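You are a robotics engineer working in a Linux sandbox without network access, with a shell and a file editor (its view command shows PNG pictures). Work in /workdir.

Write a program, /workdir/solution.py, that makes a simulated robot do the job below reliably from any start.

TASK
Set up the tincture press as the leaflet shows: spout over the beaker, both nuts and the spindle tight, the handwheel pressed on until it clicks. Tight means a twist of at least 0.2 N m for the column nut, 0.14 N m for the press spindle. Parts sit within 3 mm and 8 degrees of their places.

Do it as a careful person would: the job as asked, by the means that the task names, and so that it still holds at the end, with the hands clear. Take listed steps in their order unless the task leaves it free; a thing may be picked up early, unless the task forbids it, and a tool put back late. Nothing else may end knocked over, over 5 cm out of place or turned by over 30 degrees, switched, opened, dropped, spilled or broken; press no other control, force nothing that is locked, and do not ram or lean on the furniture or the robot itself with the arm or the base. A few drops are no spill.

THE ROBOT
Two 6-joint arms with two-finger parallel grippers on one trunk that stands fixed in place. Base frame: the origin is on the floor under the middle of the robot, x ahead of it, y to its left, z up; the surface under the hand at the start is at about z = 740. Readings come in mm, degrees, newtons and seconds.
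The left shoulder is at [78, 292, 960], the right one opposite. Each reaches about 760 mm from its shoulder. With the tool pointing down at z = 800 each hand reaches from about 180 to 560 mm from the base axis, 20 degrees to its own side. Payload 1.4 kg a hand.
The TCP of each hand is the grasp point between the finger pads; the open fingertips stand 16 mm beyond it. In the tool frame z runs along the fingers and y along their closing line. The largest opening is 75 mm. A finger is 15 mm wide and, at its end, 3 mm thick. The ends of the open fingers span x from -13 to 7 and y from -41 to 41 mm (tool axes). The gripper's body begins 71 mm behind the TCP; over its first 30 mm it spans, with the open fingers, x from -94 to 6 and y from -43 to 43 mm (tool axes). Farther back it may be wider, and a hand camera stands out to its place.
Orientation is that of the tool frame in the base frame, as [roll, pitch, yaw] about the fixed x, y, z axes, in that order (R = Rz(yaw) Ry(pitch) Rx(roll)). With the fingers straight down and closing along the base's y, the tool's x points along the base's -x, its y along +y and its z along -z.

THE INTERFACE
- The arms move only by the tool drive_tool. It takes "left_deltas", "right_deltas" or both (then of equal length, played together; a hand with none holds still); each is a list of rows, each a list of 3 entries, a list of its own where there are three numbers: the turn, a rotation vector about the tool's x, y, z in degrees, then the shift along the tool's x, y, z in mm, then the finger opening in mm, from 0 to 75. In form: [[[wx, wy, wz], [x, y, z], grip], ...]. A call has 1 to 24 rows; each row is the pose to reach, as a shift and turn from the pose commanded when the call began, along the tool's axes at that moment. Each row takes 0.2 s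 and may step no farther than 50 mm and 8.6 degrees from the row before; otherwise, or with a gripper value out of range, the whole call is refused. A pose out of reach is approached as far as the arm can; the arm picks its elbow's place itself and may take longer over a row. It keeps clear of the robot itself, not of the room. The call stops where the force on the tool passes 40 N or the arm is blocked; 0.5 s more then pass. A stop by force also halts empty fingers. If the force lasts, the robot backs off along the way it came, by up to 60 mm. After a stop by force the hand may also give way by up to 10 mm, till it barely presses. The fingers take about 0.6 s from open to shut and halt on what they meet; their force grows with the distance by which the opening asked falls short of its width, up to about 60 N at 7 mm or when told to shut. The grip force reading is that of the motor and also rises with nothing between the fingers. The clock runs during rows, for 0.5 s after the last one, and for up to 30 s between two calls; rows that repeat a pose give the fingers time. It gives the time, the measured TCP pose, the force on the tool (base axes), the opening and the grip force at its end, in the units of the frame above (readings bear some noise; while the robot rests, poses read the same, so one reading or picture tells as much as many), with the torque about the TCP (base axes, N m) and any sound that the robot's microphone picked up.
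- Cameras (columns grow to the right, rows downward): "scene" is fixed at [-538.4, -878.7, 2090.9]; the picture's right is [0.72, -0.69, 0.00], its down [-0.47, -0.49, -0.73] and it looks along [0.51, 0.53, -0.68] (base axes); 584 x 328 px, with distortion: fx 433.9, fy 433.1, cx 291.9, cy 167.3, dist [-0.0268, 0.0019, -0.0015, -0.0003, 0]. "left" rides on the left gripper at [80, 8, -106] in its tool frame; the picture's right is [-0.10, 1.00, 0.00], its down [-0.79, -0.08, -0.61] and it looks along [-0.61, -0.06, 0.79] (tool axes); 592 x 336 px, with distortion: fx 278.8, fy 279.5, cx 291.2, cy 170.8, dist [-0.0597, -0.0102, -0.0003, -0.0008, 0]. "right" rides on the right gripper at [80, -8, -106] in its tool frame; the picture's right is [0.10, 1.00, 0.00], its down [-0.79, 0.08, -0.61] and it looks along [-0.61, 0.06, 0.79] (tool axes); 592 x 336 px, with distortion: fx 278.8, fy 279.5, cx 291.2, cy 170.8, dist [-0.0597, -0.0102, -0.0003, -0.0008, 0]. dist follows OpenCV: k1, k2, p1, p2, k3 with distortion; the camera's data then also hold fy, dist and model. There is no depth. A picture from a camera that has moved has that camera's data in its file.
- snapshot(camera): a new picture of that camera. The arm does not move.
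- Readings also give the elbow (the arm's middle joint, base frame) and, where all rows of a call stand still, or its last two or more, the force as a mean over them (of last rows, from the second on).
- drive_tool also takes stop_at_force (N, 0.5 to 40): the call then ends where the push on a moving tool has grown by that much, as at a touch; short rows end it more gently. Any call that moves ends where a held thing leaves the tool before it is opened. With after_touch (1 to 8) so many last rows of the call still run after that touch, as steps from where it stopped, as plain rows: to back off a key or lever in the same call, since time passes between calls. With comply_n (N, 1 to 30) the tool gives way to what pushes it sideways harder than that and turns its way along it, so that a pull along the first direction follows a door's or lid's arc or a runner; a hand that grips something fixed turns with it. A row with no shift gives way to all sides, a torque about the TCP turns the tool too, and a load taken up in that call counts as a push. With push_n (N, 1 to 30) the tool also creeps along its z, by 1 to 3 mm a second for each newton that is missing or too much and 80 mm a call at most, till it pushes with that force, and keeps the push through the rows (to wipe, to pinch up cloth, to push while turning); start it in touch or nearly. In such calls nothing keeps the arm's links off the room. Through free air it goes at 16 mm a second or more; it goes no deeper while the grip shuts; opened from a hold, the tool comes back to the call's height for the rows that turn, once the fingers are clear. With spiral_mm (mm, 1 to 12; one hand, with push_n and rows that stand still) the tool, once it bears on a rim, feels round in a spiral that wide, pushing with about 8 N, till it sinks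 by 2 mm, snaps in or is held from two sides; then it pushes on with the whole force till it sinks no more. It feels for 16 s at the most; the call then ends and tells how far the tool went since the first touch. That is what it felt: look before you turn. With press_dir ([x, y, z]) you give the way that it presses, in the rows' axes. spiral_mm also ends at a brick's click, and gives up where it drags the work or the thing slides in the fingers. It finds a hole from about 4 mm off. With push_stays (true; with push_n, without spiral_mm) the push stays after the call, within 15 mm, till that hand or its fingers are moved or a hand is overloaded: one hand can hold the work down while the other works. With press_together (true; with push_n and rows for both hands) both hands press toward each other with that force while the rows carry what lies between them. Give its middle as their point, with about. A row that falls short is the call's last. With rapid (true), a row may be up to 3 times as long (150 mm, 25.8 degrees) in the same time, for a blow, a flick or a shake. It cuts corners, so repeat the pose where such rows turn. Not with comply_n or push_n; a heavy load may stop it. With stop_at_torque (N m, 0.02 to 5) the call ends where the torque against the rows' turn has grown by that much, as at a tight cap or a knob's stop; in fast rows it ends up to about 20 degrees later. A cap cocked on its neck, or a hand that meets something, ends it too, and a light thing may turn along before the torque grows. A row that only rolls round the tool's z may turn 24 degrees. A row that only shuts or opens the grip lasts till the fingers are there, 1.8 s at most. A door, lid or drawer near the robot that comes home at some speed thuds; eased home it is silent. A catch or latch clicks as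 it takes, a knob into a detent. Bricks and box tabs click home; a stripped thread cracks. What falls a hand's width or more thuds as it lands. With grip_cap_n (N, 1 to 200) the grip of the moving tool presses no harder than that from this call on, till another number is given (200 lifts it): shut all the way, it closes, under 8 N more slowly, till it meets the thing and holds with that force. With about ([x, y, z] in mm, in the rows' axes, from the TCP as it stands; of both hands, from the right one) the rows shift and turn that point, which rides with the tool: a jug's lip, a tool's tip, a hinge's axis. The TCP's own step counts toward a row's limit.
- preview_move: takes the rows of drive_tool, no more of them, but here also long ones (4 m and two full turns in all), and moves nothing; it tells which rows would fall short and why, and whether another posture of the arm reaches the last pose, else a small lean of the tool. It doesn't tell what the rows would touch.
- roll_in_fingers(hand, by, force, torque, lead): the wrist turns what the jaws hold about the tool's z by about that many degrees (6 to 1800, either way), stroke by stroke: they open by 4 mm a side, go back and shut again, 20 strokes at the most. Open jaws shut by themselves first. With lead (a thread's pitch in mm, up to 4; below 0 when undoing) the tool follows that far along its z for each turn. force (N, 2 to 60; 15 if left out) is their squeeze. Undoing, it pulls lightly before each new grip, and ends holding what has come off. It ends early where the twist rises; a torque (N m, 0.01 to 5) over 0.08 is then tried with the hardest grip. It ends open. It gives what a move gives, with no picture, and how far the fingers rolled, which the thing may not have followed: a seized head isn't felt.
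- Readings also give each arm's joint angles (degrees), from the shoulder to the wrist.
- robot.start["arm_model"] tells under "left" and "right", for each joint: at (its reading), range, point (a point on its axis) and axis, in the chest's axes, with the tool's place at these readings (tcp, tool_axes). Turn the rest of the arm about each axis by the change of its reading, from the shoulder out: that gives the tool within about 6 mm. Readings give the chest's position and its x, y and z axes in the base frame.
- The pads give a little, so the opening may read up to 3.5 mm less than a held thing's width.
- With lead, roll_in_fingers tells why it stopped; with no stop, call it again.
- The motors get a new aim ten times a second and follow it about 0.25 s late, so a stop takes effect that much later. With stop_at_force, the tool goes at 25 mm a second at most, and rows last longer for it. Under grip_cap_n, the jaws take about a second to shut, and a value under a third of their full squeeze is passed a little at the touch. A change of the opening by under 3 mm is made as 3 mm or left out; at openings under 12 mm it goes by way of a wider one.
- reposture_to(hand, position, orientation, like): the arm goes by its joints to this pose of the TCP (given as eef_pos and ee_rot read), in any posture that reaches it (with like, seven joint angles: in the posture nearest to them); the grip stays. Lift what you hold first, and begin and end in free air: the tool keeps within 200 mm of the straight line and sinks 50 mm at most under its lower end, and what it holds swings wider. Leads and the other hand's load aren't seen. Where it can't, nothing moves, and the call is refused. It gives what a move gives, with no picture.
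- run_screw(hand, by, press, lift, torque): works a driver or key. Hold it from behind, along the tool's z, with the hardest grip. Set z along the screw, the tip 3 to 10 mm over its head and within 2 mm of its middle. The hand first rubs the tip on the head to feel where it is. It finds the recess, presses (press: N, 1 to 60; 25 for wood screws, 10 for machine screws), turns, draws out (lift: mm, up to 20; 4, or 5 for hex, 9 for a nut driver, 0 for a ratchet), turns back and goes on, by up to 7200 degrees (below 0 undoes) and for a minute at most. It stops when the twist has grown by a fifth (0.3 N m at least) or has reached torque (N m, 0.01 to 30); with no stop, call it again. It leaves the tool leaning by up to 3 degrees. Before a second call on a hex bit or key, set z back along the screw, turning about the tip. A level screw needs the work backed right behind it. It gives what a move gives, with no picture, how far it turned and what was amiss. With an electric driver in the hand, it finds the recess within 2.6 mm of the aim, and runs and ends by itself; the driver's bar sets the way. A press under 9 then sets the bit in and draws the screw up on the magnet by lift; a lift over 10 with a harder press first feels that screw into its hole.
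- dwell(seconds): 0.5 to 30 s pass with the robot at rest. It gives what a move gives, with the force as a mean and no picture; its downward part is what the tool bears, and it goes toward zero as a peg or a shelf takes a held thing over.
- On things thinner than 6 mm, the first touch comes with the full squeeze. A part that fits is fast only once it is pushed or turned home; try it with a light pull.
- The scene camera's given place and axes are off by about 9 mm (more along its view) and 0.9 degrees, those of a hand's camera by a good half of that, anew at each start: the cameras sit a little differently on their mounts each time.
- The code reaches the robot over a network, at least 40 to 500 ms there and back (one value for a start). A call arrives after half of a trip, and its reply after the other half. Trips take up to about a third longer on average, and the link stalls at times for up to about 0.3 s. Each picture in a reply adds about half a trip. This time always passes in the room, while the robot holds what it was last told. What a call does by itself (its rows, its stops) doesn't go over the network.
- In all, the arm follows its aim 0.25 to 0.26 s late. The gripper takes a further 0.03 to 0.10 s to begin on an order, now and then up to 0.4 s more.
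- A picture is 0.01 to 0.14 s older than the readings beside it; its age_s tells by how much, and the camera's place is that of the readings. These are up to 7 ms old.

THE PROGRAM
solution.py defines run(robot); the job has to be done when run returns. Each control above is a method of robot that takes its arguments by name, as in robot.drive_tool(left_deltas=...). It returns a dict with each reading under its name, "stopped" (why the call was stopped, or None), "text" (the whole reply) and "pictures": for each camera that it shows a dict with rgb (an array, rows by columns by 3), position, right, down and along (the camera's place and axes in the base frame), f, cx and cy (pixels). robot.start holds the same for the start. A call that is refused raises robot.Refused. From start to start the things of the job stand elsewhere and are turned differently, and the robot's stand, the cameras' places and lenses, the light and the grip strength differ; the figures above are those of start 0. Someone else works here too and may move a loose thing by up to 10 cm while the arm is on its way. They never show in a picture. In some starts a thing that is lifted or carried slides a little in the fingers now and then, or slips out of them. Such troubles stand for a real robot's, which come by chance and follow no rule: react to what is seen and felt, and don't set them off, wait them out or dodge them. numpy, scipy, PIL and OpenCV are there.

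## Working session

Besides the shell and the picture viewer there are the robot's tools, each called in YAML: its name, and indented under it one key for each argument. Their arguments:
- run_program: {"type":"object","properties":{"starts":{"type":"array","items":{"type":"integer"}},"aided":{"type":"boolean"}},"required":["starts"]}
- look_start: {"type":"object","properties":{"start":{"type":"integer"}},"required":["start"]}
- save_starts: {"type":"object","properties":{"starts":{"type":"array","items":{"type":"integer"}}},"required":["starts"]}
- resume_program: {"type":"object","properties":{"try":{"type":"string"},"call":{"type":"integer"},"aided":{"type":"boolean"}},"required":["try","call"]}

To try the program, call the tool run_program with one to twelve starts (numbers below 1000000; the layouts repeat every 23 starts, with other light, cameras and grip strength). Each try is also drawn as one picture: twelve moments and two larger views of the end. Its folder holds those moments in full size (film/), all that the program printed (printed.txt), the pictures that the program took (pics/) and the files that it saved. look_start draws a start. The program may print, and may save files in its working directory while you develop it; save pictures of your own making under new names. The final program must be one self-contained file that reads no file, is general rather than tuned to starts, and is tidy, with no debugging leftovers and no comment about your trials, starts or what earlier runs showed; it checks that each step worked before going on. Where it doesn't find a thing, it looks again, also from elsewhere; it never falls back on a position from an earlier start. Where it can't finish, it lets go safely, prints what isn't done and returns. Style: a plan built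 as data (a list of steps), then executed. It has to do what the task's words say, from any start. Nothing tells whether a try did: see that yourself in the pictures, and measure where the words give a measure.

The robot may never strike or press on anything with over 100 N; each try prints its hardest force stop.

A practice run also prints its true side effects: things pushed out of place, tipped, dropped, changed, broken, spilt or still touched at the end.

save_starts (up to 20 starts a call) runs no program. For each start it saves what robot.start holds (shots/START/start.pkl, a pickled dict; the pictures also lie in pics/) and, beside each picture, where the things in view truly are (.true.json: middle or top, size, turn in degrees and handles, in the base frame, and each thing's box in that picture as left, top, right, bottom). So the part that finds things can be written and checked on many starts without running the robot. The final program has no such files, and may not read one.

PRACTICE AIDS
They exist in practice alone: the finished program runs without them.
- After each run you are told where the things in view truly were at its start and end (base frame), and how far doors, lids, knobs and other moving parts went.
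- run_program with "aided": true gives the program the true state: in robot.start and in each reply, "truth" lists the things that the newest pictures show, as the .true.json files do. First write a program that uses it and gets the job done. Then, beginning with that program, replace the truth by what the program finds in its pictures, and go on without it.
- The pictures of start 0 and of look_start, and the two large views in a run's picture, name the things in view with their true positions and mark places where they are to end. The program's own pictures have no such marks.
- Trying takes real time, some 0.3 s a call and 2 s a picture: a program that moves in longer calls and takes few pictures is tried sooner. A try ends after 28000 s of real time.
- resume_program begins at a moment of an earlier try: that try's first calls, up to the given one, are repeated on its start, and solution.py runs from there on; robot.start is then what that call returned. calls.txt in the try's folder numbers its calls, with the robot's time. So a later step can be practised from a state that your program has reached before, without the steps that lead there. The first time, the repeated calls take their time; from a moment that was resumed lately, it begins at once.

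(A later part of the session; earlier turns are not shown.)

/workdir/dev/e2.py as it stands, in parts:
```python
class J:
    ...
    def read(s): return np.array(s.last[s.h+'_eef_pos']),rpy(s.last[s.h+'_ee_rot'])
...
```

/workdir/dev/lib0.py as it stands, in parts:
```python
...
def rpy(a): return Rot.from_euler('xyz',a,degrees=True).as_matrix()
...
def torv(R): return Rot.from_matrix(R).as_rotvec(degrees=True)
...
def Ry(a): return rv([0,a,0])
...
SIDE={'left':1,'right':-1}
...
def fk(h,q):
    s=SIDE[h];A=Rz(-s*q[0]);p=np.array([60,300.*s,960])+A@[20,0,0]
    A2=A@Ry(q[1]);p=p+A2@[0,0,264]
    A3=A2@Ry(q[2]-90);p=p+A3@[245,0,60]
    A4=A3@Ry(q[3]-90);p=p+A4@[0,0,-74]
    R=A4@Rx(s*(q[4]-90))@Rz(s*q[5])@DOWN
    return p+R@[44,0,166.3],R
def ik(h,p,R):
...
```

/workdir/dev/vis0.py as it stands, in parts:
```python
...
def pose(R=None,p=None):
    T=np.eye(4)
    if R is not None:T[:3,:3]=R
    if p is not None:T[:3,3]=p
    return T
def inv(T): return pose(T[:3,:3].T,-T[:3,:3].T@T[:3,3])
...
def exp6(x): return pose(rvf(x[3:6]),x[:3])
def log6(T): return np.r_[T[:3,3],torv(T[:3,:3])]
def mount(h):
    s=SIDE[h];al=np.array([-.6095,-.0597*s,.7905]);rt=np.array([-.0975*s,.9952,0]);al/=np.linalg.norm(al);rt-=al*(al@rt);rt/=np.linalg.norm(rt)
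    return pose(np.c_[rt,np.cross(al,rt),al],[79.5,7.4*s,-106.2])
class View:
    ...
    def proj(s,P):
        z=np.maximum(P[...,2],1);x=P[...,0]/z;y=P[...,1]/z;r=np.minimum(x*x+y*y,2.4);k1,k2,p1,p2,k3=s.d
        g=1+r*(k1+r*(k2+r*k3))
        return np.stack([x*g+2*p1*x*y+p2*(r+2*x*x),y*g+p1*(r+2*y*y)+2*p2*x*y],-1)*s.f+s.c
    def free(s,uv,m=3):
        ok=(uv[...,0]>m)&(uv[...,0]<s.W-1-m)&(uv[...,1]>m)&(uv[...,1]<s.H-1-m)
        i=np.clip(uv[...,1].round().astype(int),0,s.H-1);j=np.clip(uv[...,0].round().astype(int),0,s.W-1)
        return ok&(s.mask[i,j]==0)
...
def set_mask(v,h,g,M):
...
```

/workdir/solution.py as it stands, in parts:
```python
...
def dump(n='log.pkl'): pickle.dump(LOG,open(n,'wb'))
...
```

```bash
cd /workdir && ls -la --time-style=full-iso runs/009_start1 runs/009_start2 | grep -v '^total' | awk '{print $7,$9}'; python - <<'E'
import sys;sys.path.insert(0,'dev')
from lib0 import *
np.set_printoptions(precision=2,linewidth=220)
for s in (1,2):
  L=pickle.load(open(f'runs/009_start{s}/log.pkl','rb'))
  for l in L:
    if l['tag'] in('dither',): print(s,l['h'][0],l['tag'],(l['c']-l['q']).round(2),l['q'].round(0),l['last'][l['h']+'_ft_force'],(fk(l['h'],l['q'])[0]-fk(l['h'],l['c'])[0]).round(1))
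  for k in range(6):
    S=L[k*len(L)//6:(k+1)*len(L)//6];D=np.array([b['c']-b['q'] for a,b in zip(S,S[1:]) if b['tag']=='creep']);
    print('creep max',D.max(0),'min',D.min(0))
  # force regress
  for h in SIDE:
    X=[];Y=[]
    for l in L:
        if l['h']!=h or l['tag']!='hold3':continue
        q=l['q'];p,R=fk(h,q);Jm=np.array([np.r_[(fk(h,q+1e-3*d)[0]-p)/1e3,np.radians(torv(fk(h,q+1e-3*d)[1]@R.T))]/np.radians(1e-3) for d in np.eye(6)])
        Y.append(Jm@np.r_[l['last'][h+'_mean force'],l['last'][h+'_torque']]);X.append(np.radians(l['c']-q))
    X=np.array(X);Y=np.array(Y)
    print(h,[ (np.polyfit(X[:,i],Y[:,i],1).round(2).tolist(),round(np.corrcoef(X[:,i],Y[:,i])[0,1],2)) for i in range(6)])
E
```

```text
 
08:34:36.853096251 .
08:21:35.061067678 ..
00:00:00.000000000 calls.txt
08:34:36.753096248 film
00:00:00.000000000 film.png
08:34:14.733095443 log.pkl
08:21:35.168192831 pics
08:21:35.151972702 printed.txt
08:21:34.859694460 solution.py
 
 
08:34:51.937096803 .
08:21:35.061067678 ..
00:00:00.000000000 calls.txt
08:34:51.777096797 film
00:00:00.000000000 film.png
08:34:28.245095937 log.pkl
08:21:35.382761338 pics
08:21:35.365735199 printed.txt
08:21:35.067977537 solution.py
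1 l dither [ 0.02  0.03 -0.34  0.01  0.01  0.02] [ -0.  -9. 109.  61.  90.  -0.] [1.3, 0.2, -0.4] [-1.3  0.1 -1.6]
1 l dither [ 0.05 -0.09 -0.32 -0.11  0.08  0.08] [13.  7. 91. 48. 86. -5.] [0.0, -0.4, -1.2] [-1.3  0.5 -2.7]
1 l dither [ 0.11  0.02 -0.41  0.1   0.08  0.11] [-0.  9. 98. 13. 90. -0.] [-1.4, -0.1, -1.2] [-1.   0.8 -2.7]
1 r dither [ 0.05 -0.38  0.03  0.06 -0.05  0.14] [ -0.  -9. 108.  61.  90.  -0.] [0.6, -0.9, 0.0] [ 0.6 -0.5 -1.5]
1 r dither [ 0.22 -0.28 -0.21 -0.03  0.16  0.05] [13.  7. 90. 48. 86. -5.] [0.0, -1.0, -1.2] [-0.2 -1.2 -3.2]
1 r dither [-0.02 -0.2  -0.29  0.09 -0.15  0.09] [ 0.  9. 98. 13. 90. -0.] [0.2, -0.7, 0.1] [-0.3 -0.3 -3.6]
creep max [0.61 0.92 1.05 0.85 0.78 0.7 ] min [-0.47 -0.92 -1.19 -0.87 -0.63 -0.58]
creep max [0.47 1.33 0.78 1.3  0.6  0.63] min [-0.38 -1.23 -1.24 -0.91 -0.68 -0.62]
creep max [0.59 1.37 0.98 1.42 0.95 0.75] min [-0.44 -1.62 -1.13 -1.27 -0.6  -0.66]
creep max [0.79 1.06 1.03 0.93 0.86 0.76] min [-0.66 -1.2  -1.35 -0.94 -0.78 -0.79]
creep max [0.62 1.15 0.93 1.36 0.85 0.71] min [-0.51 -1.32 -1.21 -0.99 -0.83 -0.65]
creep max [0.67 1.27 0.97 1.41 0.82 0.73] min [-0.49 -1.6  -1.28 -1.11 -0.7  -0.63]
left [([-34.61, -0.02], np.float64(-0.71)), ([-3.47, -0.03], np.float64(-0.08)), ([-84.59, -0.1], np.float64(-0.89)), ([8.4, -0.09], np.float64(0.13)), ([-5.29, 0.02], np.float64(-0.34)), ([-4.81, -0.01], np.float64(-0.71))]
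right [([-39.67, -0.04], np.float64(-0.92)), ([-14.01, 0.25], np.float64(-0.33)), ([-77.46, -0.09], np.float64(-0.88)), ([5.21, 0.25], np.float64(0.09)), ([-4.3, 0.04], np.float64(-0.31)), ([-5.94, -0.01], np.float64(-0.74))]
2 l dither [ 0.24  0.07 -0.26 -0.11 -0.05  0.14] [ -0.  -9. 109.  61.  90.  -0.] [0.0, 0.1, -0.1] [-1.5  1.4 -1.1]
2 l dither [-0.07  0.17 -0.27  0.12 -0.24 -0.06] [13.  7. 90. 48. 86. -5.] [-1.2, 0.0, -1.5] [-0.6  0.3 -0.3]
2 l dither [-0.12 -0.   -0.3   0.   -0.21 -0.01] [ 0.  9. 98. 13. 90.  0.] [-0.4, -0.1, 0.7] [-0.9 -0.4 -2.3]
2 r dither [ 0.02 -0.1  -0.26  0.06 -0.09  0.02] [ -0.  -9. 109.  61.  90.  -0.] [-0.1, 0.7, -1.9] [-0.7 -0.4 -1.7]
2 r dither [ 0.02 -0.13 -0.15 -0.01 -0.13 -0.13] [13.  7. 90. 48. 86. -5.] [0.2, 0.0, 0.4] [-0.3 -0.5 -1.8]
2 r dither [-0.04 -0.01 -0.28  0.29 -0.14 -0.02] [ 0.  9. 98. 13. 90.  0.] [-0.4, 0.4, -0.6] [ 0.   0.  -1.3]
creep max [0.62 0.93 0.82 0.99 0.89 0.81] min [-0.48 -1.06 -0.92 -0.96 -0.78 -0.61]
creep max [0.64 1.23 0.83 1.   1.03 1.04] min [-0.4  -1.35 -1.23 -0.94 -0.88 -0.81]
creep max [0.52 1.21 0.84 1.44 0.99 0.94] min [-0.53 -1.52 -1.23 -1.28 -0.76 -0.84]
creep max [0.49 0.81 0.93 1.1  0.83 0.62] min [-0.46 -0.93 -1.31 -0.9  -0.71 -0.62]
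creep max [0.54 1.06 1.05 1.24 0.78 0.67] min [-0.52 -1.5  -1.   -1.09 -0.73 -0.75]
creep max [0.61 1.09 0.85 1.64 1.05 0.75] min [-0.49 -1.62 -1.19 -1.06 -0.8  -0.71]
left [([-43.34, -0.04], np.float64(-0.89)), ([-2.98, -0.06], np.float64(-0.07)), ([-85.75, -0.17], np.float64(-0.88)), ([8.54, -0.09], np.float64(0.14)), ([-1.51, 0.02], np.float64(-0.14)), ([-4.6, -0.01], np.float64(-0.69))]
right [([-34.31, -0.01], np.float64(-0.84)), ([-17.37, 0.25], np.float64(-0.33)), ([-90.29, -0.07], np.float64(-0.91)), ([9.98, 0.27], np.float64(0.19)), ([-4.44, 0.01], np.float64(-0.4)), ([-4.08, -0.0], np.float64(-0.64))]
```

```bash
cd /workdir && cat > tmp/t.py <<'E'
import sys;sys.path.insert(0,'dev')
from vis0 import *
from scipy.optimize import least_squares
np.set_printoptions(precision=2,linewidth=220)
L=pickle.load(open('runs/007_start1/log.pkl','rb'));X,sd,G,OX,OB=pickle.load(open('tmp/ba.pkl','rb'))
def F(h,q):
    p,R=fk(h,q);return pose(R,p)
def grav(h,q):
    def U(q):
        s=SIDE[h];A=Ry(q[1]);p1=A@[0,0,132];e=A@[0,0,264];A3=A@Ry(q[2]-90);p2=e+A3@[120,0,50];w=e+A3@[245,0,60];p,R=fk(h,q)
        return 9.81e-3*(1.47*p1[2]+.98*p2[2]+.47*w[2]+.4*(p-R@[44,0,166])[2]+1.0*(p+R@[-35,0,-100])[2])
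    return np.array([(U(q+1e-3*d)-U(q))/np.radians(1e-3) for d in np.eye(6)])
for h in SIDE:
    I=[i for i,l in enumerate(L) if l['hand']==h and sd[i,:3].max()<1.2]
    Q=[ik(h,L[i]['read'][h+'_eef_pos'],rpy(L[i]['read'][h+'_ee_rot'])) for i in I];C=[ik(h,*L[i]['cmd']) for i in I];Gr=[grav(h,q) for q in Q]
    T=[F(h,q)@exp6(X[i]) for i,q in zip(I,Q)]
    print(h,len(I),np.round(np.median(sd[I],0),2))
    for name,n in (('off',6),('off+flex',10),('off+flex+back',13),('+tool',16)):
        def res(x):
            x=np.r_[x,np.zeros(16-n)];o=[]
            for q,c,g,t,i in zip(Q,C,Gr,T,I):
                dq=x[:6].copy();dq[1:5]-=x[6:10]*g[1:5];dq[[0,4,5]]-=x[10:13]*np.sign(c-q)[[0,4,5]]
                o.append(log6(inv(F(h,q+dq)@exp6(np.r_[x[13:16],0,0,0]))@t)*[1,1,1,4,4,4])
            return np.r_[np.ravel(o),x*.05]
        s=least_squares(res,np.zeros(n),loss='soft_l1');r=s.fun[:-16].reshape(-1,6)/[1,1,1,4,4,4];print(name,s.x,'rms',r.std(0))
    for q,c,t,g in zip(Q,C,T,Gr): print(q.round(0),ik(h,t[:3,3],t[:3,:3])-q,(c-q).round(1),g.round(1)[1:5])
E
python tmp/t.py
```

```text
left 21 [0.27 0.24 0.25 0.05 0.07 0.03]
off [ 0.7  -0.22  0.08 -0.03  1.66 -3.94] rms [2.08 1.28 1.6  0.51 0.58 0.42]
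off+flex [ 0.69 -0.42 -0.26 -0.13  1.65 -3.94  0.02  0.07  0.26 -0.02] rms [1.97 1.26 1.55 0.52 0.58 0.42]
off+flex+back [ 0.73 -0.42 -0.26 -0.13  1.64 -3.92  0.02  0.07  0.25  2.14  0.09 -0.1   0.02] rms [1.98 1.24 1.56 0.5  0.59 0.4 ]
+tool [ 0.51 -0.17 -0.29 -0.29  1.63 -4.13  0.01  0.08  0.16  0.77  0.1  -0.06  0.02  0.05 -1.61 -1.17] rms [1.9  1.27 1.61 0.49 0.58 0.4 ]
[-0.  4. 95. 70. 90.  0.] [ 0.63 -0.42  0.42 -0.32  1.55 -4.  ] [ 0.   0.5 -0.8  0.8 -0.3 -0.5] [-6.7 -6.  -0.2  0. ]
[-27.  12.  86.  72.  90.  -2.] [ 0.59 -1.21  1.7  -0.81  1.23 -3.81] [ 0.1  0.4 -0.8  0.6 -0.5 -0.4] [-8.  -6.  -0.2  0. ]
[25. 13. 85. 68. 90.  1.] [ 0.93 -0.15 -0.23  0.12  2.21 -3.76] [ 0.   0.7 -1.1 -0.2  0.5 -0.6] [-8.2 -6.1 -0.3 -0. ]
[  5.  13.  85.  67.  91. -35.] [ 0.44 -0.03 -0.27  0.25  1.36 -4.05] [-0.3 -0.2  0.3 -0.4  0.3 -0.6] [-8.3 -6.2 -0.4  0.1]
[-4. 14. 85. 67. 89. 35.] [ 0.72 -0.34  0.11  0.15  1.62 -4.05] [-0.3 -0.9  0.5 -0.5 -0.5  0.5] [-8.4 -6.2 -0.3 -0.1]
[-0. 26. 90. 64. 90.  0.] [ 0.6  -0.39  0.4  -0.39  1.41 -3.82] [ 0.4  1.   0.3 -0.6  0.4 -0.5] [-9.7 -5.7  0.1 -0. ]
[-6. 24. 95. 62. 90. 53.] [ 0.76  1.47 -2.35  1.97  1.37 -3.98] [-0.1 -1.3  0.8 -0.5  0.4  0.9] [-9.3 -5.6  0.1 -0.1]
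[  6.  23.  96.  62.  90. -53.] [ 0.77  0.21 -1.01  0.99  1.89 -3.58] [ 0.1 -0.9  0.2 -0.3  0.4 -0.6] [-9.3 -5.6  0.1  0.1]
[  0.  21. 104.  70.  90.  -1.] [ 0.91 -0.08  0.13 -0.68  1.47 -4.08] [-0.2 -1.4  0.8  0.4 -0.5  0.6] [-8.3 -5.   0.5  0. ]
[  0.  -3. 128.  25.  90.  -0.] [ 1.01 -0.73  0.89 -0.52  1.89 -3.76] [-0.1 -1.   0.9 -0.8  0.3  0.3] [-5.8 -6.2 -0.7 -0. ]
[ -2.   7. 115.  45.  75. -50.] [ 0.73 -0.5   0.5  -0.24  1.62 -3.75] [-0.2  0.6 -0.7  0.6 -0.6 -0.5] [-7.1 -5.9 -0.3 -0.1]
[  2.   7. 115.  45. 105.  50.] [ 0.09  0.79 -2.17  2.28  0.83 -4.22] [ 0.4  0.9 -0.8  0.4  0.6  0.7] [-7.  -6.  -0.3  0.1]
[-44.  58.  55.  67.  91.   1.] [ 1.18  0.87 -0.62  0.92  2.48 -1.59] [ 0.3  0.8  0.8 -0.6 -0.5  0.6] [-13.6  -5.8   0.1   0. ]
[-20.  43.  73.  64.  90.   1.] [ 0.02 -2.73  3.6  -2.3   0.25 -4.42] [ 0.   1.1  0.1 -0.2 -0.   0.2] [-12.   -5.7   0.1  -0. ]
[ 10.  25. 117.  37.  90.  -0.] [ 0.91  0.26 -0.4   0.23  1.34 -3.92] [-0.2  0.6  0.8 -0.7  0.3 -0.4] [-8.6 -4.6  0.1 -0. ]
[ 6. 39. 84. 56. 90. -0.] [ 0.99 -0.22  0.05 -0.15  1.64 -3.8 ] [-0.2  0.8  0.8 -0.8  0.2 -0.2] [-11.4  -5.5   0.1  -0. ]
[ 32.  32. 102.  45.  90.  -1.] [ 0.66  0.37 -0.66  0.23  1.8  -4.15] [-0.1  0.7  0.7 -0.6  0.4 -0.3] [-10.1  -5.1   0.1  -0. ]
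[ 23.  12. 111.  34.  85. -11.] [ 0.82 -0.35  0.6  -0.63  2.15 -3.91] [ 0.  -0.7  0.4 -0.9 -0.2 -0.2] [-8.1 -6.2 -0.6 -0. ]
[30. 22. 72. 70. 91.  5.] [ 0.93  0.21 -0.78  0.41  2.46 -3.69] [ 0.2  1.4 -1.4  0.7  0.5  0.6] [-9.6 -6.1 -0.4  0. ]
[30. 41. 43. 75. 92.  5.] [ 0.87  1.1  -2.52  1.31  2.52 -3.96] [ 0.1  1.2 -0.9  0.6  0.3  0.3] [-12.   -6.   -0.5   0. ]
[ 15.  -2. 131.   4.  75. -13.] [ 1.09 -0.85  1.08 -0.64  2.68 -3.76] [-0.3 -1.2  0.6 -0.5 -0.7 -0.7] [-6.2 -6.6 -1.2 -0.1]
right 21 [0.28 0.24 0.3  0.06 0.07 0.04]
off [ 0.22  0.72 -1.45  1.56  0.78 -0.25] rms [1.3  1.1  1.23 0.15 0.25 0.13]
off+flex [ 0.22  0.71 -1.15  1.52  0.78 -0.26  0.   -0.05  0.24 -0.03] rms [1.18 1.1  1.3  0.16 0.25 0.13]
off+flex+back [ 0.16  0.71 -1.15  1.51  0.76 -0.28  0.   -0.05  0.25  1.1   0.11 -0.03  0.03] rms [1.15 0.86 1.3  0.15 0.26 0.08]
+tool [ 0.13  1.11 -0.79  0.61  0.76 -0.3  -0.01  0.    0.02  0.43  0.13 -0.02  0.03 -0.4   0.11 -4.57] rms [0.82 0.84 1.3  0.15 0.25 0.08]
[-0.  4. 95. 71. 90. -0.] [ 0.23  1.08 -2.02  1.72  0.63 -0.27] [ 0.   0.8 -0.7  0.3  0.1  0.3] [-6.6 -6.  -0.2 -0. ]
[25. 13. 86. 67. 89.  0.] [ 0.04  0.9  -1.8   1.84  0.82 -0.23] [ 0.1  1.2 -1.7  0.   0.5 -0.3] [-8.2 -6.1 -0.3 -0. ]
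[-4. 13. 86. 67. 89. 35.] [ 0.15  0.67 -1.16  1.21  0.51 -0.38] [-0.2  0.6 -0.8  0.1 -0.5  0.7] [-8.2 -6.2 -0.4 -0.1]
[  4.  14.  84.  67.  91. -35.] [ 0.04  0.68 -1.43  1.51  0.43 -0.25] [ 0.2 -1.2  0.9 -0.6  0.6 -0.7] [-8.5 -6.2 -0.3  0.1]
[ 0. 26. 90. 64. 90. -0.] [ 0.64  0.82 -1.94  1.95  1.05  0.2 ] [-0.5  1.   0.3 -0.3 -0.5  0.4] [-9.7 -5.7  0.1  0. ]
[-6. 24. 95. 62. 91. 53.] [ 0.49  0.88 -1.64  1.64  0.95 -0.1 ] [-0.4 -1.6  1.  -0.9 -0.5  0.5] [-9.4 -5.6  0.1 -0.1]
[  5.  23.  96.  62.  90. -53.] [ 0.37  0.79 -2.04  2.26  1.23  0.16] [ 0.5 -1.2  0.6 -0.6 -0.3 -0.6] [-9.3 -5.6  0.1  0.1]
[  0.  21. 104.  70.  91.  -1.] [ 0.49  1.06 -2.11  1.74  0.85 -0.12] [-0.3 -1.3  0.7  0.5 -0.6  0.8] [-8.3 -5.   0.5  0. ]
[  0.  -3. 128.  26.  90.  -0.] [ 0.31  0.67 -0.99  1.16  0.65 -0.39] [-0.1 -0.9  0.7 -1.  -0.5  0.5] [-5.8 -6.2 -0.7  0. ]
[ -2.   6. 115.  45.  75. -50.] [ 0.47  0.59 -1.55  1.78  0.86 -0.1 ] [-0.2  1.  -1.   0.7 -0.7 -0.5] [-7.  -6.  -0.3 -0.1]
[  2.   7. 115.  45. 105.  50.] [ 0.05  0.59 -1.18  1.42  0.65 -0.21] [ 0.5  0.7 -0.9  0.8  0.8  0.7] [-7.  -6.  -0.3  0.1]
[-8. 42. 84. 53. 91.  1.] [ 0.32  0.5  -1.19  1.25  0.62 -0.03] [-0.2  1.2  0.1 -0.3 -0.6 -0.4] [-11.6  -5.4   0.1   0. ]
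[ 7. 56. 56. 67. 90.  0.] [ 0.23  0.76 -1.42  1.02  0.65 -0.28] [-0.2  1.2  0.6 -0.8 -0.1 -0.4] [-13.5  -5.8   0.1   0. ]
[18. 54. 64. 61. 90. -0.] [ 0.27  0.77 -1.57  1.45  0.94 -0.25] [-0.4  1.3  0.1 -0.5  0.  -0.2] [-13.2  -5.7   0.1   0. ]
[ 13.  22. 121.  37.  90.  -1.] [ 0.29  0.23 -1.21  1.86  0.86 -0.21] [-0.2  0.3  0.3 -0.2 -0.1 -0.1] [-8.  -4.6  0.1  0. ]
[ 29.  26. 108.  45.  90.  -1.] [ 0.11  0.64 -1.47  1.86  0.78 -0.46] [-0.4  0.7  0.2 -0.1  0.1 -0.5] [-9.2 -5.1  0.1 -0. ]
[43. 35. 97. 47. 90. -1.] [ 0.1   0.9  -1.92  2.46  0.83 -0.4 ] [-0.7  1.  -0.  -0.1  0.2 -0.7] [-10.6  -5.2   0.1  -0. ]
[15. 52. 62. 41. 90. -1.] [ 0.09  0.52 -0.61  0.54  0.54 -0.59] [-0.2  1.6 -1.1 -1.  -0.6  0.4] [-13.7  -6.4  -0.6   0. ]
[12. 50. 60. 52. 88. -8.] [ 0.17  0.75 -0.84  0.74  0.57 -0.36] [-0.6 -1.1 -1.4  1.1 -0.8 -0.7] [-13.4  -6.3  -0.4  -0. ]
[ 27.  23.  97.  37.  83. -16.] [-0.11  0.48 -0.69  1.14  0.91 -0.53] [ 0.3 -1.2  0.2 -0.5 -0.5 -0.1] [-9.9 -6.2 -0.6 -0.1]
[ 31.  24.  75.  61.  85. -14.] [-0.1   0.92 -2.03  2.15  0.8  -0.46] [ 0.1  1.3 -1.   1.1  0.4  0.3] [-10.   -6.3  -0.5  -0. ]
```

```bash
mkdir -p /workdir/src && cd /workdir && cat > src/a_geometry.py <<'E'
import itertools
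import math
from dataclasses import dataclass, field

import cv2
import numpy as np
from scipy.optimize import linear_sum_assignment
from scipy.spatial.transform import Rotation

# ---------------------------------------------------------------- geometry (mm, degrees)

TABLE = 740.0
UP = np.array([0.0, 0.0, 1.0])
DOWN = np.diag([-1.0, 1.0, -1.0])


def rot_x(a):
    c, s = math.cos(math.radians(a)), math.sin(math.radians(a))
    return np.array([[1, 0, 0], [0, c, -s], [0, s, c]])


def rot_y(a):
    c, s = math.cos(math.radians(a)), math.sin(math.radians(a))
    return np.array([[c, 0, s], [0, 1, 0], [-s, 0, c]])


def rot_z(a):
    c, s = math.cos(math.radians(a)), math.sin(math.radians(a))
    return np.array([[c, -s, 0], [s, c, 0], [0, 0, 1]])


def rot(vector):
    return cv2.Rodrigues(np.radians(np.asarray(vector, float)))[0]


def rotvec(R):
    return Rotation.from_matrix(R).as_rotvec(degrees=True)


def pose(R=None, p=None):
    T = np.eye(4)
    if R is not None:
        T[:3, :3] = R
    if p is not None:
        T[:3, 3] = p
    return T


def inverse(T):
    return pose(T[:3, :3].T, -T[:3, :3].T @ T[:3, 3])


def apply(T, points):
    return np.asarray(points, float) @ T[:3, :3].T + T[:3, 3]


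def shifted(T, by):
    return pose(T[:3, :3], T[:3, 3] + by)


def raised(T, by):
    return shifted(T, by * UP)


def turned(T, angle, about):
    """T after a turn round the vertical through a point."""
    R = rot_z(angle)
    return pose(R @ T[:3, :3], R @ (T[:3, 3] - about) + about)


def between(A, B, t):
    return pose(A[:3, :3] @ rot(rotvec(A[:3, :3].T @ B[:3, :3]) * t), A[:3, 3] * (1 - t) + B[:3, 3] * t)


def on_table(x, y, yaw=0.0):
    return pose(rot_z(yaw), [x, y, TABLE])


def hand_pose(p, yaw, pitch):
    """The fingers close level and point `pitch` off straight down, towards `yaw`."""
    return pose(rot_z(yaw) @ rot_y(-pitch) @ DOWN, p)


def wrap(angle, period=360.0):
    return (angle + period / 2) % period - period / 2


def bearing(v):
    return math.degrees(math.atan2(v[1], v[0]))


def heading(v):
    return np.array([math.cos(math.radians(v)), math.sin(math.radians(v)), 0.0])


def yaw_of(T):
    return bearing(T[:3, 0])


def tilt_of(T):
    return math.degrees(math.acos(min(1.0, T[2, 2])))


def norm(v):
    return float(np.linalg.norm(v))


def grid(*axes):
    return np.stack(np.meshgrid(*axes, indexing="ij"), -1).reshape(-1, len(axes))


def span(half, step):
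    n = int(half / step + 1e-6)
    return np.arange(-n, n + 1) * step


# ---------------------------------------------------------------- arm kinematics

SIGN = {"left": 1, "right": -1}
LOW = np.array([-148.0, -88, 2, -88, 2, -118])
HIGH = np.array([173.0, 118, 175, 88, 178, 118])
UPPER_ARM, FOREARM, WRIST = 264.0, np.array([245.0, 0, 60]), 74.0
HAND = np.array([44.0, 0, 166.3])


def shoulder(side):
    return np.array([60.0, 300.0 * SIGN[side], 960.0])


def chain(side, q):
    """A point on each joint's axis, the axes, and the tool's pose."""
    s = SIGN[side]
    A1 = rot_z(-s * q[0])
    A2 = A1 @ rot_y(q[1])
    A3 = A2 @ rot_y(q[2] - 90)
    A4 = A3 @ rot_y(q[3] - 90)
    A5 = A4 @ rot_x(s * (q[4] - 90))
    R = A5 @ rot_z(s * q[5]) @ DOWN
    p1 = shoulder(side)
    p2 = p1 + 20 * A1[:, 0]
    p3 = p2 + UPPER_ARM * A2[:, 2]
    p4 = p3 + A3 @ FOREARM
    p5 = p4 - WRIST * A4[:, 2]
    axes = [-s * UP, A1[:, 1], A1[:, 1], A1[:, 1], s * A4[:, 0], s * A5[:, 2]]
    return np.array([p1, p2, p3, p4, p5, p5]), np.array(axes), pose(R, p5 + R @ HAND)


def forward(side, q):
    return chain(side, q)[2]


def solve(side, T):
    """The joint angles for a tool pose, or None if it is too far away."""
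    s = SIGN[side]
    w = T[:3, 3] - T[:3, :3] @ HAND - shoulder(side)
    azimuth = bearing(w)
    M = rot_z(-azimuth) @ T[:3, :3] @ DOWN
    lean = math.atan2(M[0, 2], M[2, 2])
    swing = math.asin(max(-1.0, min(1.0, -M[1, 2])))
    roll = math.atan2(M[1, 0], M[1, 1])
    r = math.hypot(w[0], w[1]) - 20 + WRIST * math.sin(lean)
    z = w[2] + WRIST * math.cos(lean)
    fore = math.hypot(FOREARM[0], FOREARM[2])
    c = (r * r + z * z - UPPER_ARM ** 2 - fore ** 2) / (2 * UPPER_ARM * fore)
    if abs(c) > 1:
        return None
    bend = math.acos(c)
    q2 = math.degrees(math.atan2(r, z) - math.atan2(fore * math.sin(bend), UPPER_ARM + fore * c))
    q3 = math.degrees(bend + math.atan2(FOREARM[2], FOREARM[0]))
    return np.array([-s * azimuth, q2, q3, math.degrees(lean) + 180 - q2 - q3,
                     90 + s * math.degrees(swing), s * math.degrees(roll)])


def slack(q):
    """How many degrees the joints are from their limits and the elbow from being stretched."""
    return -99.0 if q is None else min((q - LOW).min(), (HIGH - q).min(), q[2] - 26)


def twists(side, q, about):
    """Per degree of each joint: the shift of a point riding on the tool, and the tool's turn."""
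    points, axes, _ = chain(side, q)
    return np.vstack([np.radians(np.cross(axes, about - points)).T, axes.T])
E
cat > tmp/t.py <<'E'
import sys,pickle;sys.path.insert(0,'dev')
exec(open('src/a_geometry.py').read())
import vis0,lib0
np.set_printoptions(precision=1,suppress=True,linewidth=200)
for h in SIGN:
    q=np.array([10,20,80,50,70,30.]);T=forward(h,q);p,R=lib0.fk(h,q);print(np.abs(T-pose(R,p)).max(),solve(h,T)-q)
    Jn=np.array([np.r_[forward(h,q+1e-3*d)[:3,3]-T[:3,3],rotvec(forward(h,q+1e-3*d)[:3,:3]@T[:3,:3].T)]/1e-3 for d in np.eye(6)]).T;print(np.abs(Jn-twists(h,q,T[:3,3])).max())
d=pickle.load(open('shots/1/start.pkl','rb'));v=vis0.View(d['pictures']['left'])
print([ (s,np.round(pickle.load(open(f'shots/{s}/start.pkl','rb'))['left_eef_pos']).tolist(),np.round(pickle.load(open(f'shots/{s}/start.pkl','rb'))['right_eef_pos']).tolist()) for s in range(0,23,3)])
G=grid(np.arange(180,800,20),np.arange(-780,680,20),[750.]);dist=np.minimum(*[np.linalg.norm((G-shoulder(h))[:,:2],axis=1) for h in SIGN]);G=G[(dist<730)]
C=[]
for h in SIGN:
    M=vis0.mount(h);vis0.set_mask(v,h,75,M);v.mask=cv2.dilate(v.mask,np.ones((15,15),np.uint8))
    for az in range(-75,61,15):
      for r in (200,260,320,380,440):
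        for z in (1000,1030):
          for yaw in (-90,-60,-30,0,30,60,90):
            p=shoulder(h)+r*heading(az);p[2]=z
            if p[0]>470 or p[0]<170 or p[1]>520 or p[1]<-520 or p[1]*SIGN[h]<110:continue
            for pit in (0,10,20,30):
                T=hand_pose(p,az+yaw,pit)
                if slack(solve(h,T))>4:break
            else:continue
            P=apply(inverse(T@M),G);uv=v.proj(P);D=np.linalg.norm(G-(T@M)[:3,3],axis=1)
            C.append((h,p,az+yaw,pit,v.free(uv,12)&(P[:,2]>50)&(np.hypot(P[:,0],P[:,1])/P[:,2]<1.4),np.clip((760-D)/300,0,1)))
print(len(C),len(G));V=np.array([c[4]*c[5] for c in C]);hs=np.array([c[0] for c in C])
u=lambda s:(1-np.exp(-1.3*s)).mean(-1)
for n in (3,4,5):
    sel=[int(np.flatnonzero(hs==h)[0]) for h in SIGN for k in range(n)]
    for it in range(5):
        for k in range(len(sel)):
            rest=V[sel].sum(0)-V[sel[k]];sel[k]=int(np.argmax(u(rest+V)*(hs==hs[sel[k]])))
    S=V[sel].sum(0);N=(V[sel]>.2).sum(0);print(n,u(S),np.bincount(N))
    for k in sel:print('  ',C[k][0],C[k][1],C[k][2:4],solve(C[k][0],hand_pose(*C[k][1:4])))
    if n==4:
        for x in np.arange(780,170,-40): print(''.join(str(N[(G[:,0]==x)&(G[:,1]==y)][0]) if ((G[:,0]==x)&(G[:,1]==y)).any() else ' ' for y in np.arange(660,-790,-20)))
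E
python tmp/t.py
```

```text
2.2737367544323206e-13 [ 0.  0. -0.  0.  0. -0.]
6.400105252346577e-05
2.2737367544323206e-13 [ 0.  0. -0.  0.  0. -0.]
6.400105252346577e-05
[(0, [282.0, 181.0, 1031.0], [290.0, -420.0, 972.0]), (3, [271.0, 450.0, 975.0], [296.0, -150.0, 975.0]), (6, [305.0, 380.0, 971.0], [274.0, -283.0, 974.0]), (9, [344.0, 197.0, 975.0], [261.0, -74.0, 975.0]), (12, [315.0, 117.0, 976.0], [297.0, -151.0, 975.0]), (15, [305.0, 134.0, 975.0], [272.0, -446.0, 970.0]), (18, [259.0, 464.0, 972.0], [267.0, -462.0, 971.0]), (21, [256.0, 471.0, 972.0], [272.0, -455.0, 973.0])]
576 2134
3 0.7858043559270869 [  51  604 1130  325   24]
   left [ 285.2  170.  1000. ] (30, 0) [22.3  2.8 97.2 80.  90.  52.3]
   left [ 427.1  201.6 1030. ] (15, 20) [ 16.2  17.6  72.4  72.8 100.2  29.7]
   left [ 253.2  248.2 1000. ] (-15, 0) [ 15.   -6.  105.7  80.3  90.   -0. ]
   right [ 369.1 -382.8 1000. ] (15, 0) [-11.5  19.6  77.   83.4  90.  -26.5]
   right [ 427.1 -398.4 1000. ] (-75, 10) [-16.9  25.3  67.9  81.5  98.5  57.8]
   right [ 201.4 -441.4 1000. ] (15, 0) [-35.3 -10.1 109.2  80.9  90.  -50.3]
4 0.8743054398106691 [  7 231 875 769 234  17   1]
   left [ 320.  300. 1000.] (30, 0) [-4.2  5.9 93.8 80.3 90.  25.8]
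   left [ 380.  300. 1000.] (-30, 0) [  3.5  19.6  77.   83.4  90.  -26.5]
   left [ 337.1  460.  1000. ] (-30, 0) [-23.6  16.1  81.6  82.3  90.  -53.6]
   left [ 337.1  140.  1000. ] (30, 0) [23.6 16.1 81.6 82.3 90.  53.6]
   right [ 337.1 -460.  1000. ] (30, 0) [-23.6  16.1  81.6  82.3  90.  -53.6]
   right [ 427.1 -398.4 1000. ] (-75, 10) [-16.9  25.3  67.9  81.5  98.5  57.8]
   right [ 320. -300. 1000.] (-30, 0) [-4.2  5.9 93.8 80.3 90.  25.8]
   right [ 201.4 -441.4 1000. ] (15, 0) [-35.3 -10.1 109.2  80.9  90.  -50.3]
            2111122222101                 1101112211222                  
     222222233212222222222222333   443222222211222212222222222           
 12333222333332322222233223333333444423332222111222323322222232221       
112333222223334332222333333333333444333333232222234443322222222221111    
111233322222344432222333433322334433222334432222224444332222222112223332 
1122233322222344332233344422223433332222234422222334443322233322222333322
1112222322223334333333443332223333332222222432222333444322232222223333332
1111112222233333344333333333122333332222222122223333344422222222333333332
2211111111333333334443333332222333322222222112333333344442222223333332222
1122222222232333333233333322223444433333322222223333334432222333322233322
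2222233322223333442333444444455555543433333332122333333332234432222222222
2222222233333333333444444333355444444433223333223333333344333333322222222
2222222222333333333323333322344444444433333332122333333343333333333332222
1112222222222333222222112222344444444433333332222223332223333333333333221
1111112222221111221111111123344444444433222222222221111222333332222221111
1111111111111110001111111111123333322222222222222111111110122222221111111
5 0.9248135795146436 [  1  92 523 897 584  37]
   left [ 440.  300. 1000.] (60, 10) [-1.9 25.3 67.9 81.5 98.5 57.8]
   left [ 369.1  217.2 1000. ] (45, 0) [ 8.6 16.1 81.6 82.3 90.  53.6]
   left [ 285.2  430.  1000. ] (-30, 0) [-22.3   2.8  97.2  80.   90.  -52.3]
   left [ 380.  300. 1000.] (-30, 0) [  3.5  19.6  77.   83.4  90.  -26.5]
   left [ 337.1  140.  1000. ] (30, 0) [23.6 16.1 81.6 82.3 90.  53.6]
   right [ 380. -300. 1000.] (-60, 0) [-6.4 16.1 81.6 82.3 90.  53.6]
   right [ 337.1 -460.  1000. ] (30, 0) [-23.6  16.1  81.6  82.3  90.  -53.6]
   right [ 389.1 -490.  1000. ] (-60, 10) [-31.1  25.4  67.8  78.   94.8  28.6]
   right [ 243.8 -483.8 1000. ] (15, 0) [-37.3   2.8  97.2  80.   90.  -52.3]
   right [ 320. -300. 1000.] (-30, 0) [-4.2  5.9 93.8 80.3 90.  25.8]
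```

```bash
cd /workdir && cat > dev/e3.py <<'E'
import pickle
LOG=[]
class A:
    def __init__(s,robot,h):
        s.r=robot;s.h=h;s.g=75
        p=np.array(robot.start[h+'_eef_pos']);p[2]=max(p[2],995);T=hand_pose(p,0,8 if p[2]<1010 else 15)
        s.r.reposture_to(hand=h,position=p.tolist(),orientation=Rotation.from_matrix(T[:3,:3]).as_euler('xyz',degrees=True).tolist());s.c=solve(h,T)
    def rows(s,Q):
        I=inverse(forward(s.h,s.c));o=[]
        for q in Q:
            D=I@forward(s.h,q);o.append([rotvec(D[:3,:3]).tolist(),D[:3,3].tolist(),s.g])
        s.c=np.array(Q[-1]);return o
    def need(s,q):
        P=[forward(s.h,s.c+(q-s.c)*t) for t in np.linspace(0,1,11)]
        return int(np.ceil(10*max(max(norm(a[:3,3]-b[:3,3])/46,norm(rotvec(a[:3,:3].T@b[:3,:3]))/8.2) for a,b in zip(P,P[1:]))))
def rq(r,h): return solve(h,pose(Rotation.from_euler('xyz',r[h+'_ee_rot'],degrees=True).as_matrix(),r[h+'_eef_pos']))
def run(robot):
    arms=[A(robot,h) for h in SIGN]
    def drive(paths): return robot.drive_tool(**{a.h+'_deltas':a.rows(p) for a,p in zip(arms,paths)})
    def both(Q,hold=1):
        n=max(a.need(q) for a,q in zip(arms,Q))
        return drive([[a.c+(q-a.c)*(i+1)/n for i in range(n)]+[q]*hold for a,q in zip(arms,Q)])
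    LOG.append(dict(tag='start',start=robot.start))
    for L,R in (((337,460,-30,0),(337,-140,-30,0)),((380,300,-35,3),(380,-380,-75,8)),((230,330,10,0),(300,-300,-25,0)),((360,310,50,2),(210,-440,15,0)),((337,140,25,0),(337,-460,30,0))):
        r=both([solve(h,hand_pose([x,y,1000],yaw,pit)) for h,(x,y,yaw,pit) in zip(SIGN,(L,R))])
        if r['stopped']:print('STOP',r['stopped'])
        for h in SIGN:
            s=robot.snapshot(camera=h);LOG.append(dict(tag='pic',h=h,read={k:v for k,v in r.items() if k not in('pictures','truth')},snap={k:v for k,v in s.items() if k!='pictures'},pic=s['pictures'][h]))
    Q0=[solve('left',hand_pose([450,200,1020],-20,30)),solve('right',hand_pose([430,-230,1020],20,25))]
    both(Q0);rng=np.random.default_rng();d=np.array([.5,1.2,1.05,1.15,.78,.72])
    V={1:np.linspace(2.5,.8,8)*(-1)**np.arange(8),2:np.linspace(4,1,8)*(-1)**np.arange(8),3:np.linspace(1.6,.7,12)*np.cos(np.arange(12)*np.pi/2),4:np.linspace(3,.8,14)*(-1)**np.arange(14),5:np.linspace(1.5,.7,9)*np.array([1,1,-1,-1,1,1,-1,-1,1]),6:np.linspace(1.7,.7,8)*(-1)**np.arange(8)}
    for rep in range(2):
        for v in range(7):
            Q=[q+rng.uniform(-2.5,2.5,6) for q in Q0];P=[]
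            for a,q in zip(arms,Q):
                if v==0:
                    e=q+np.sign(q-a.c)*[.25,.7,.65,.7,.5,.5];P.append([(a.c+e)/2,e,e])
                else:P.append([(a.c+q)/2,q]+[q+k*d*[1,1,-1,1,1,1] for k in V[v]]+[q])
            r=drive(P)
            for a,q in zip(arms,Q):LOG.append(dict(tag='dither',v=v,h=a.h,err=rq(r,a.h)-q,q=q))
    pickle.dump(LOG,open('log.pkl','wb'))
E
cat src/a_geometry.py dev/e3.py > solution.py; (for i in $(seq 1 40); do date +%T; top -b -n1 | head -12 | tail -6 | awk '{print $9,$10,$12}' | tr '\n' ';'; echo; sleep 15; done > tmp/top.txt 2>&1 &)
```

```text
(no output)
```

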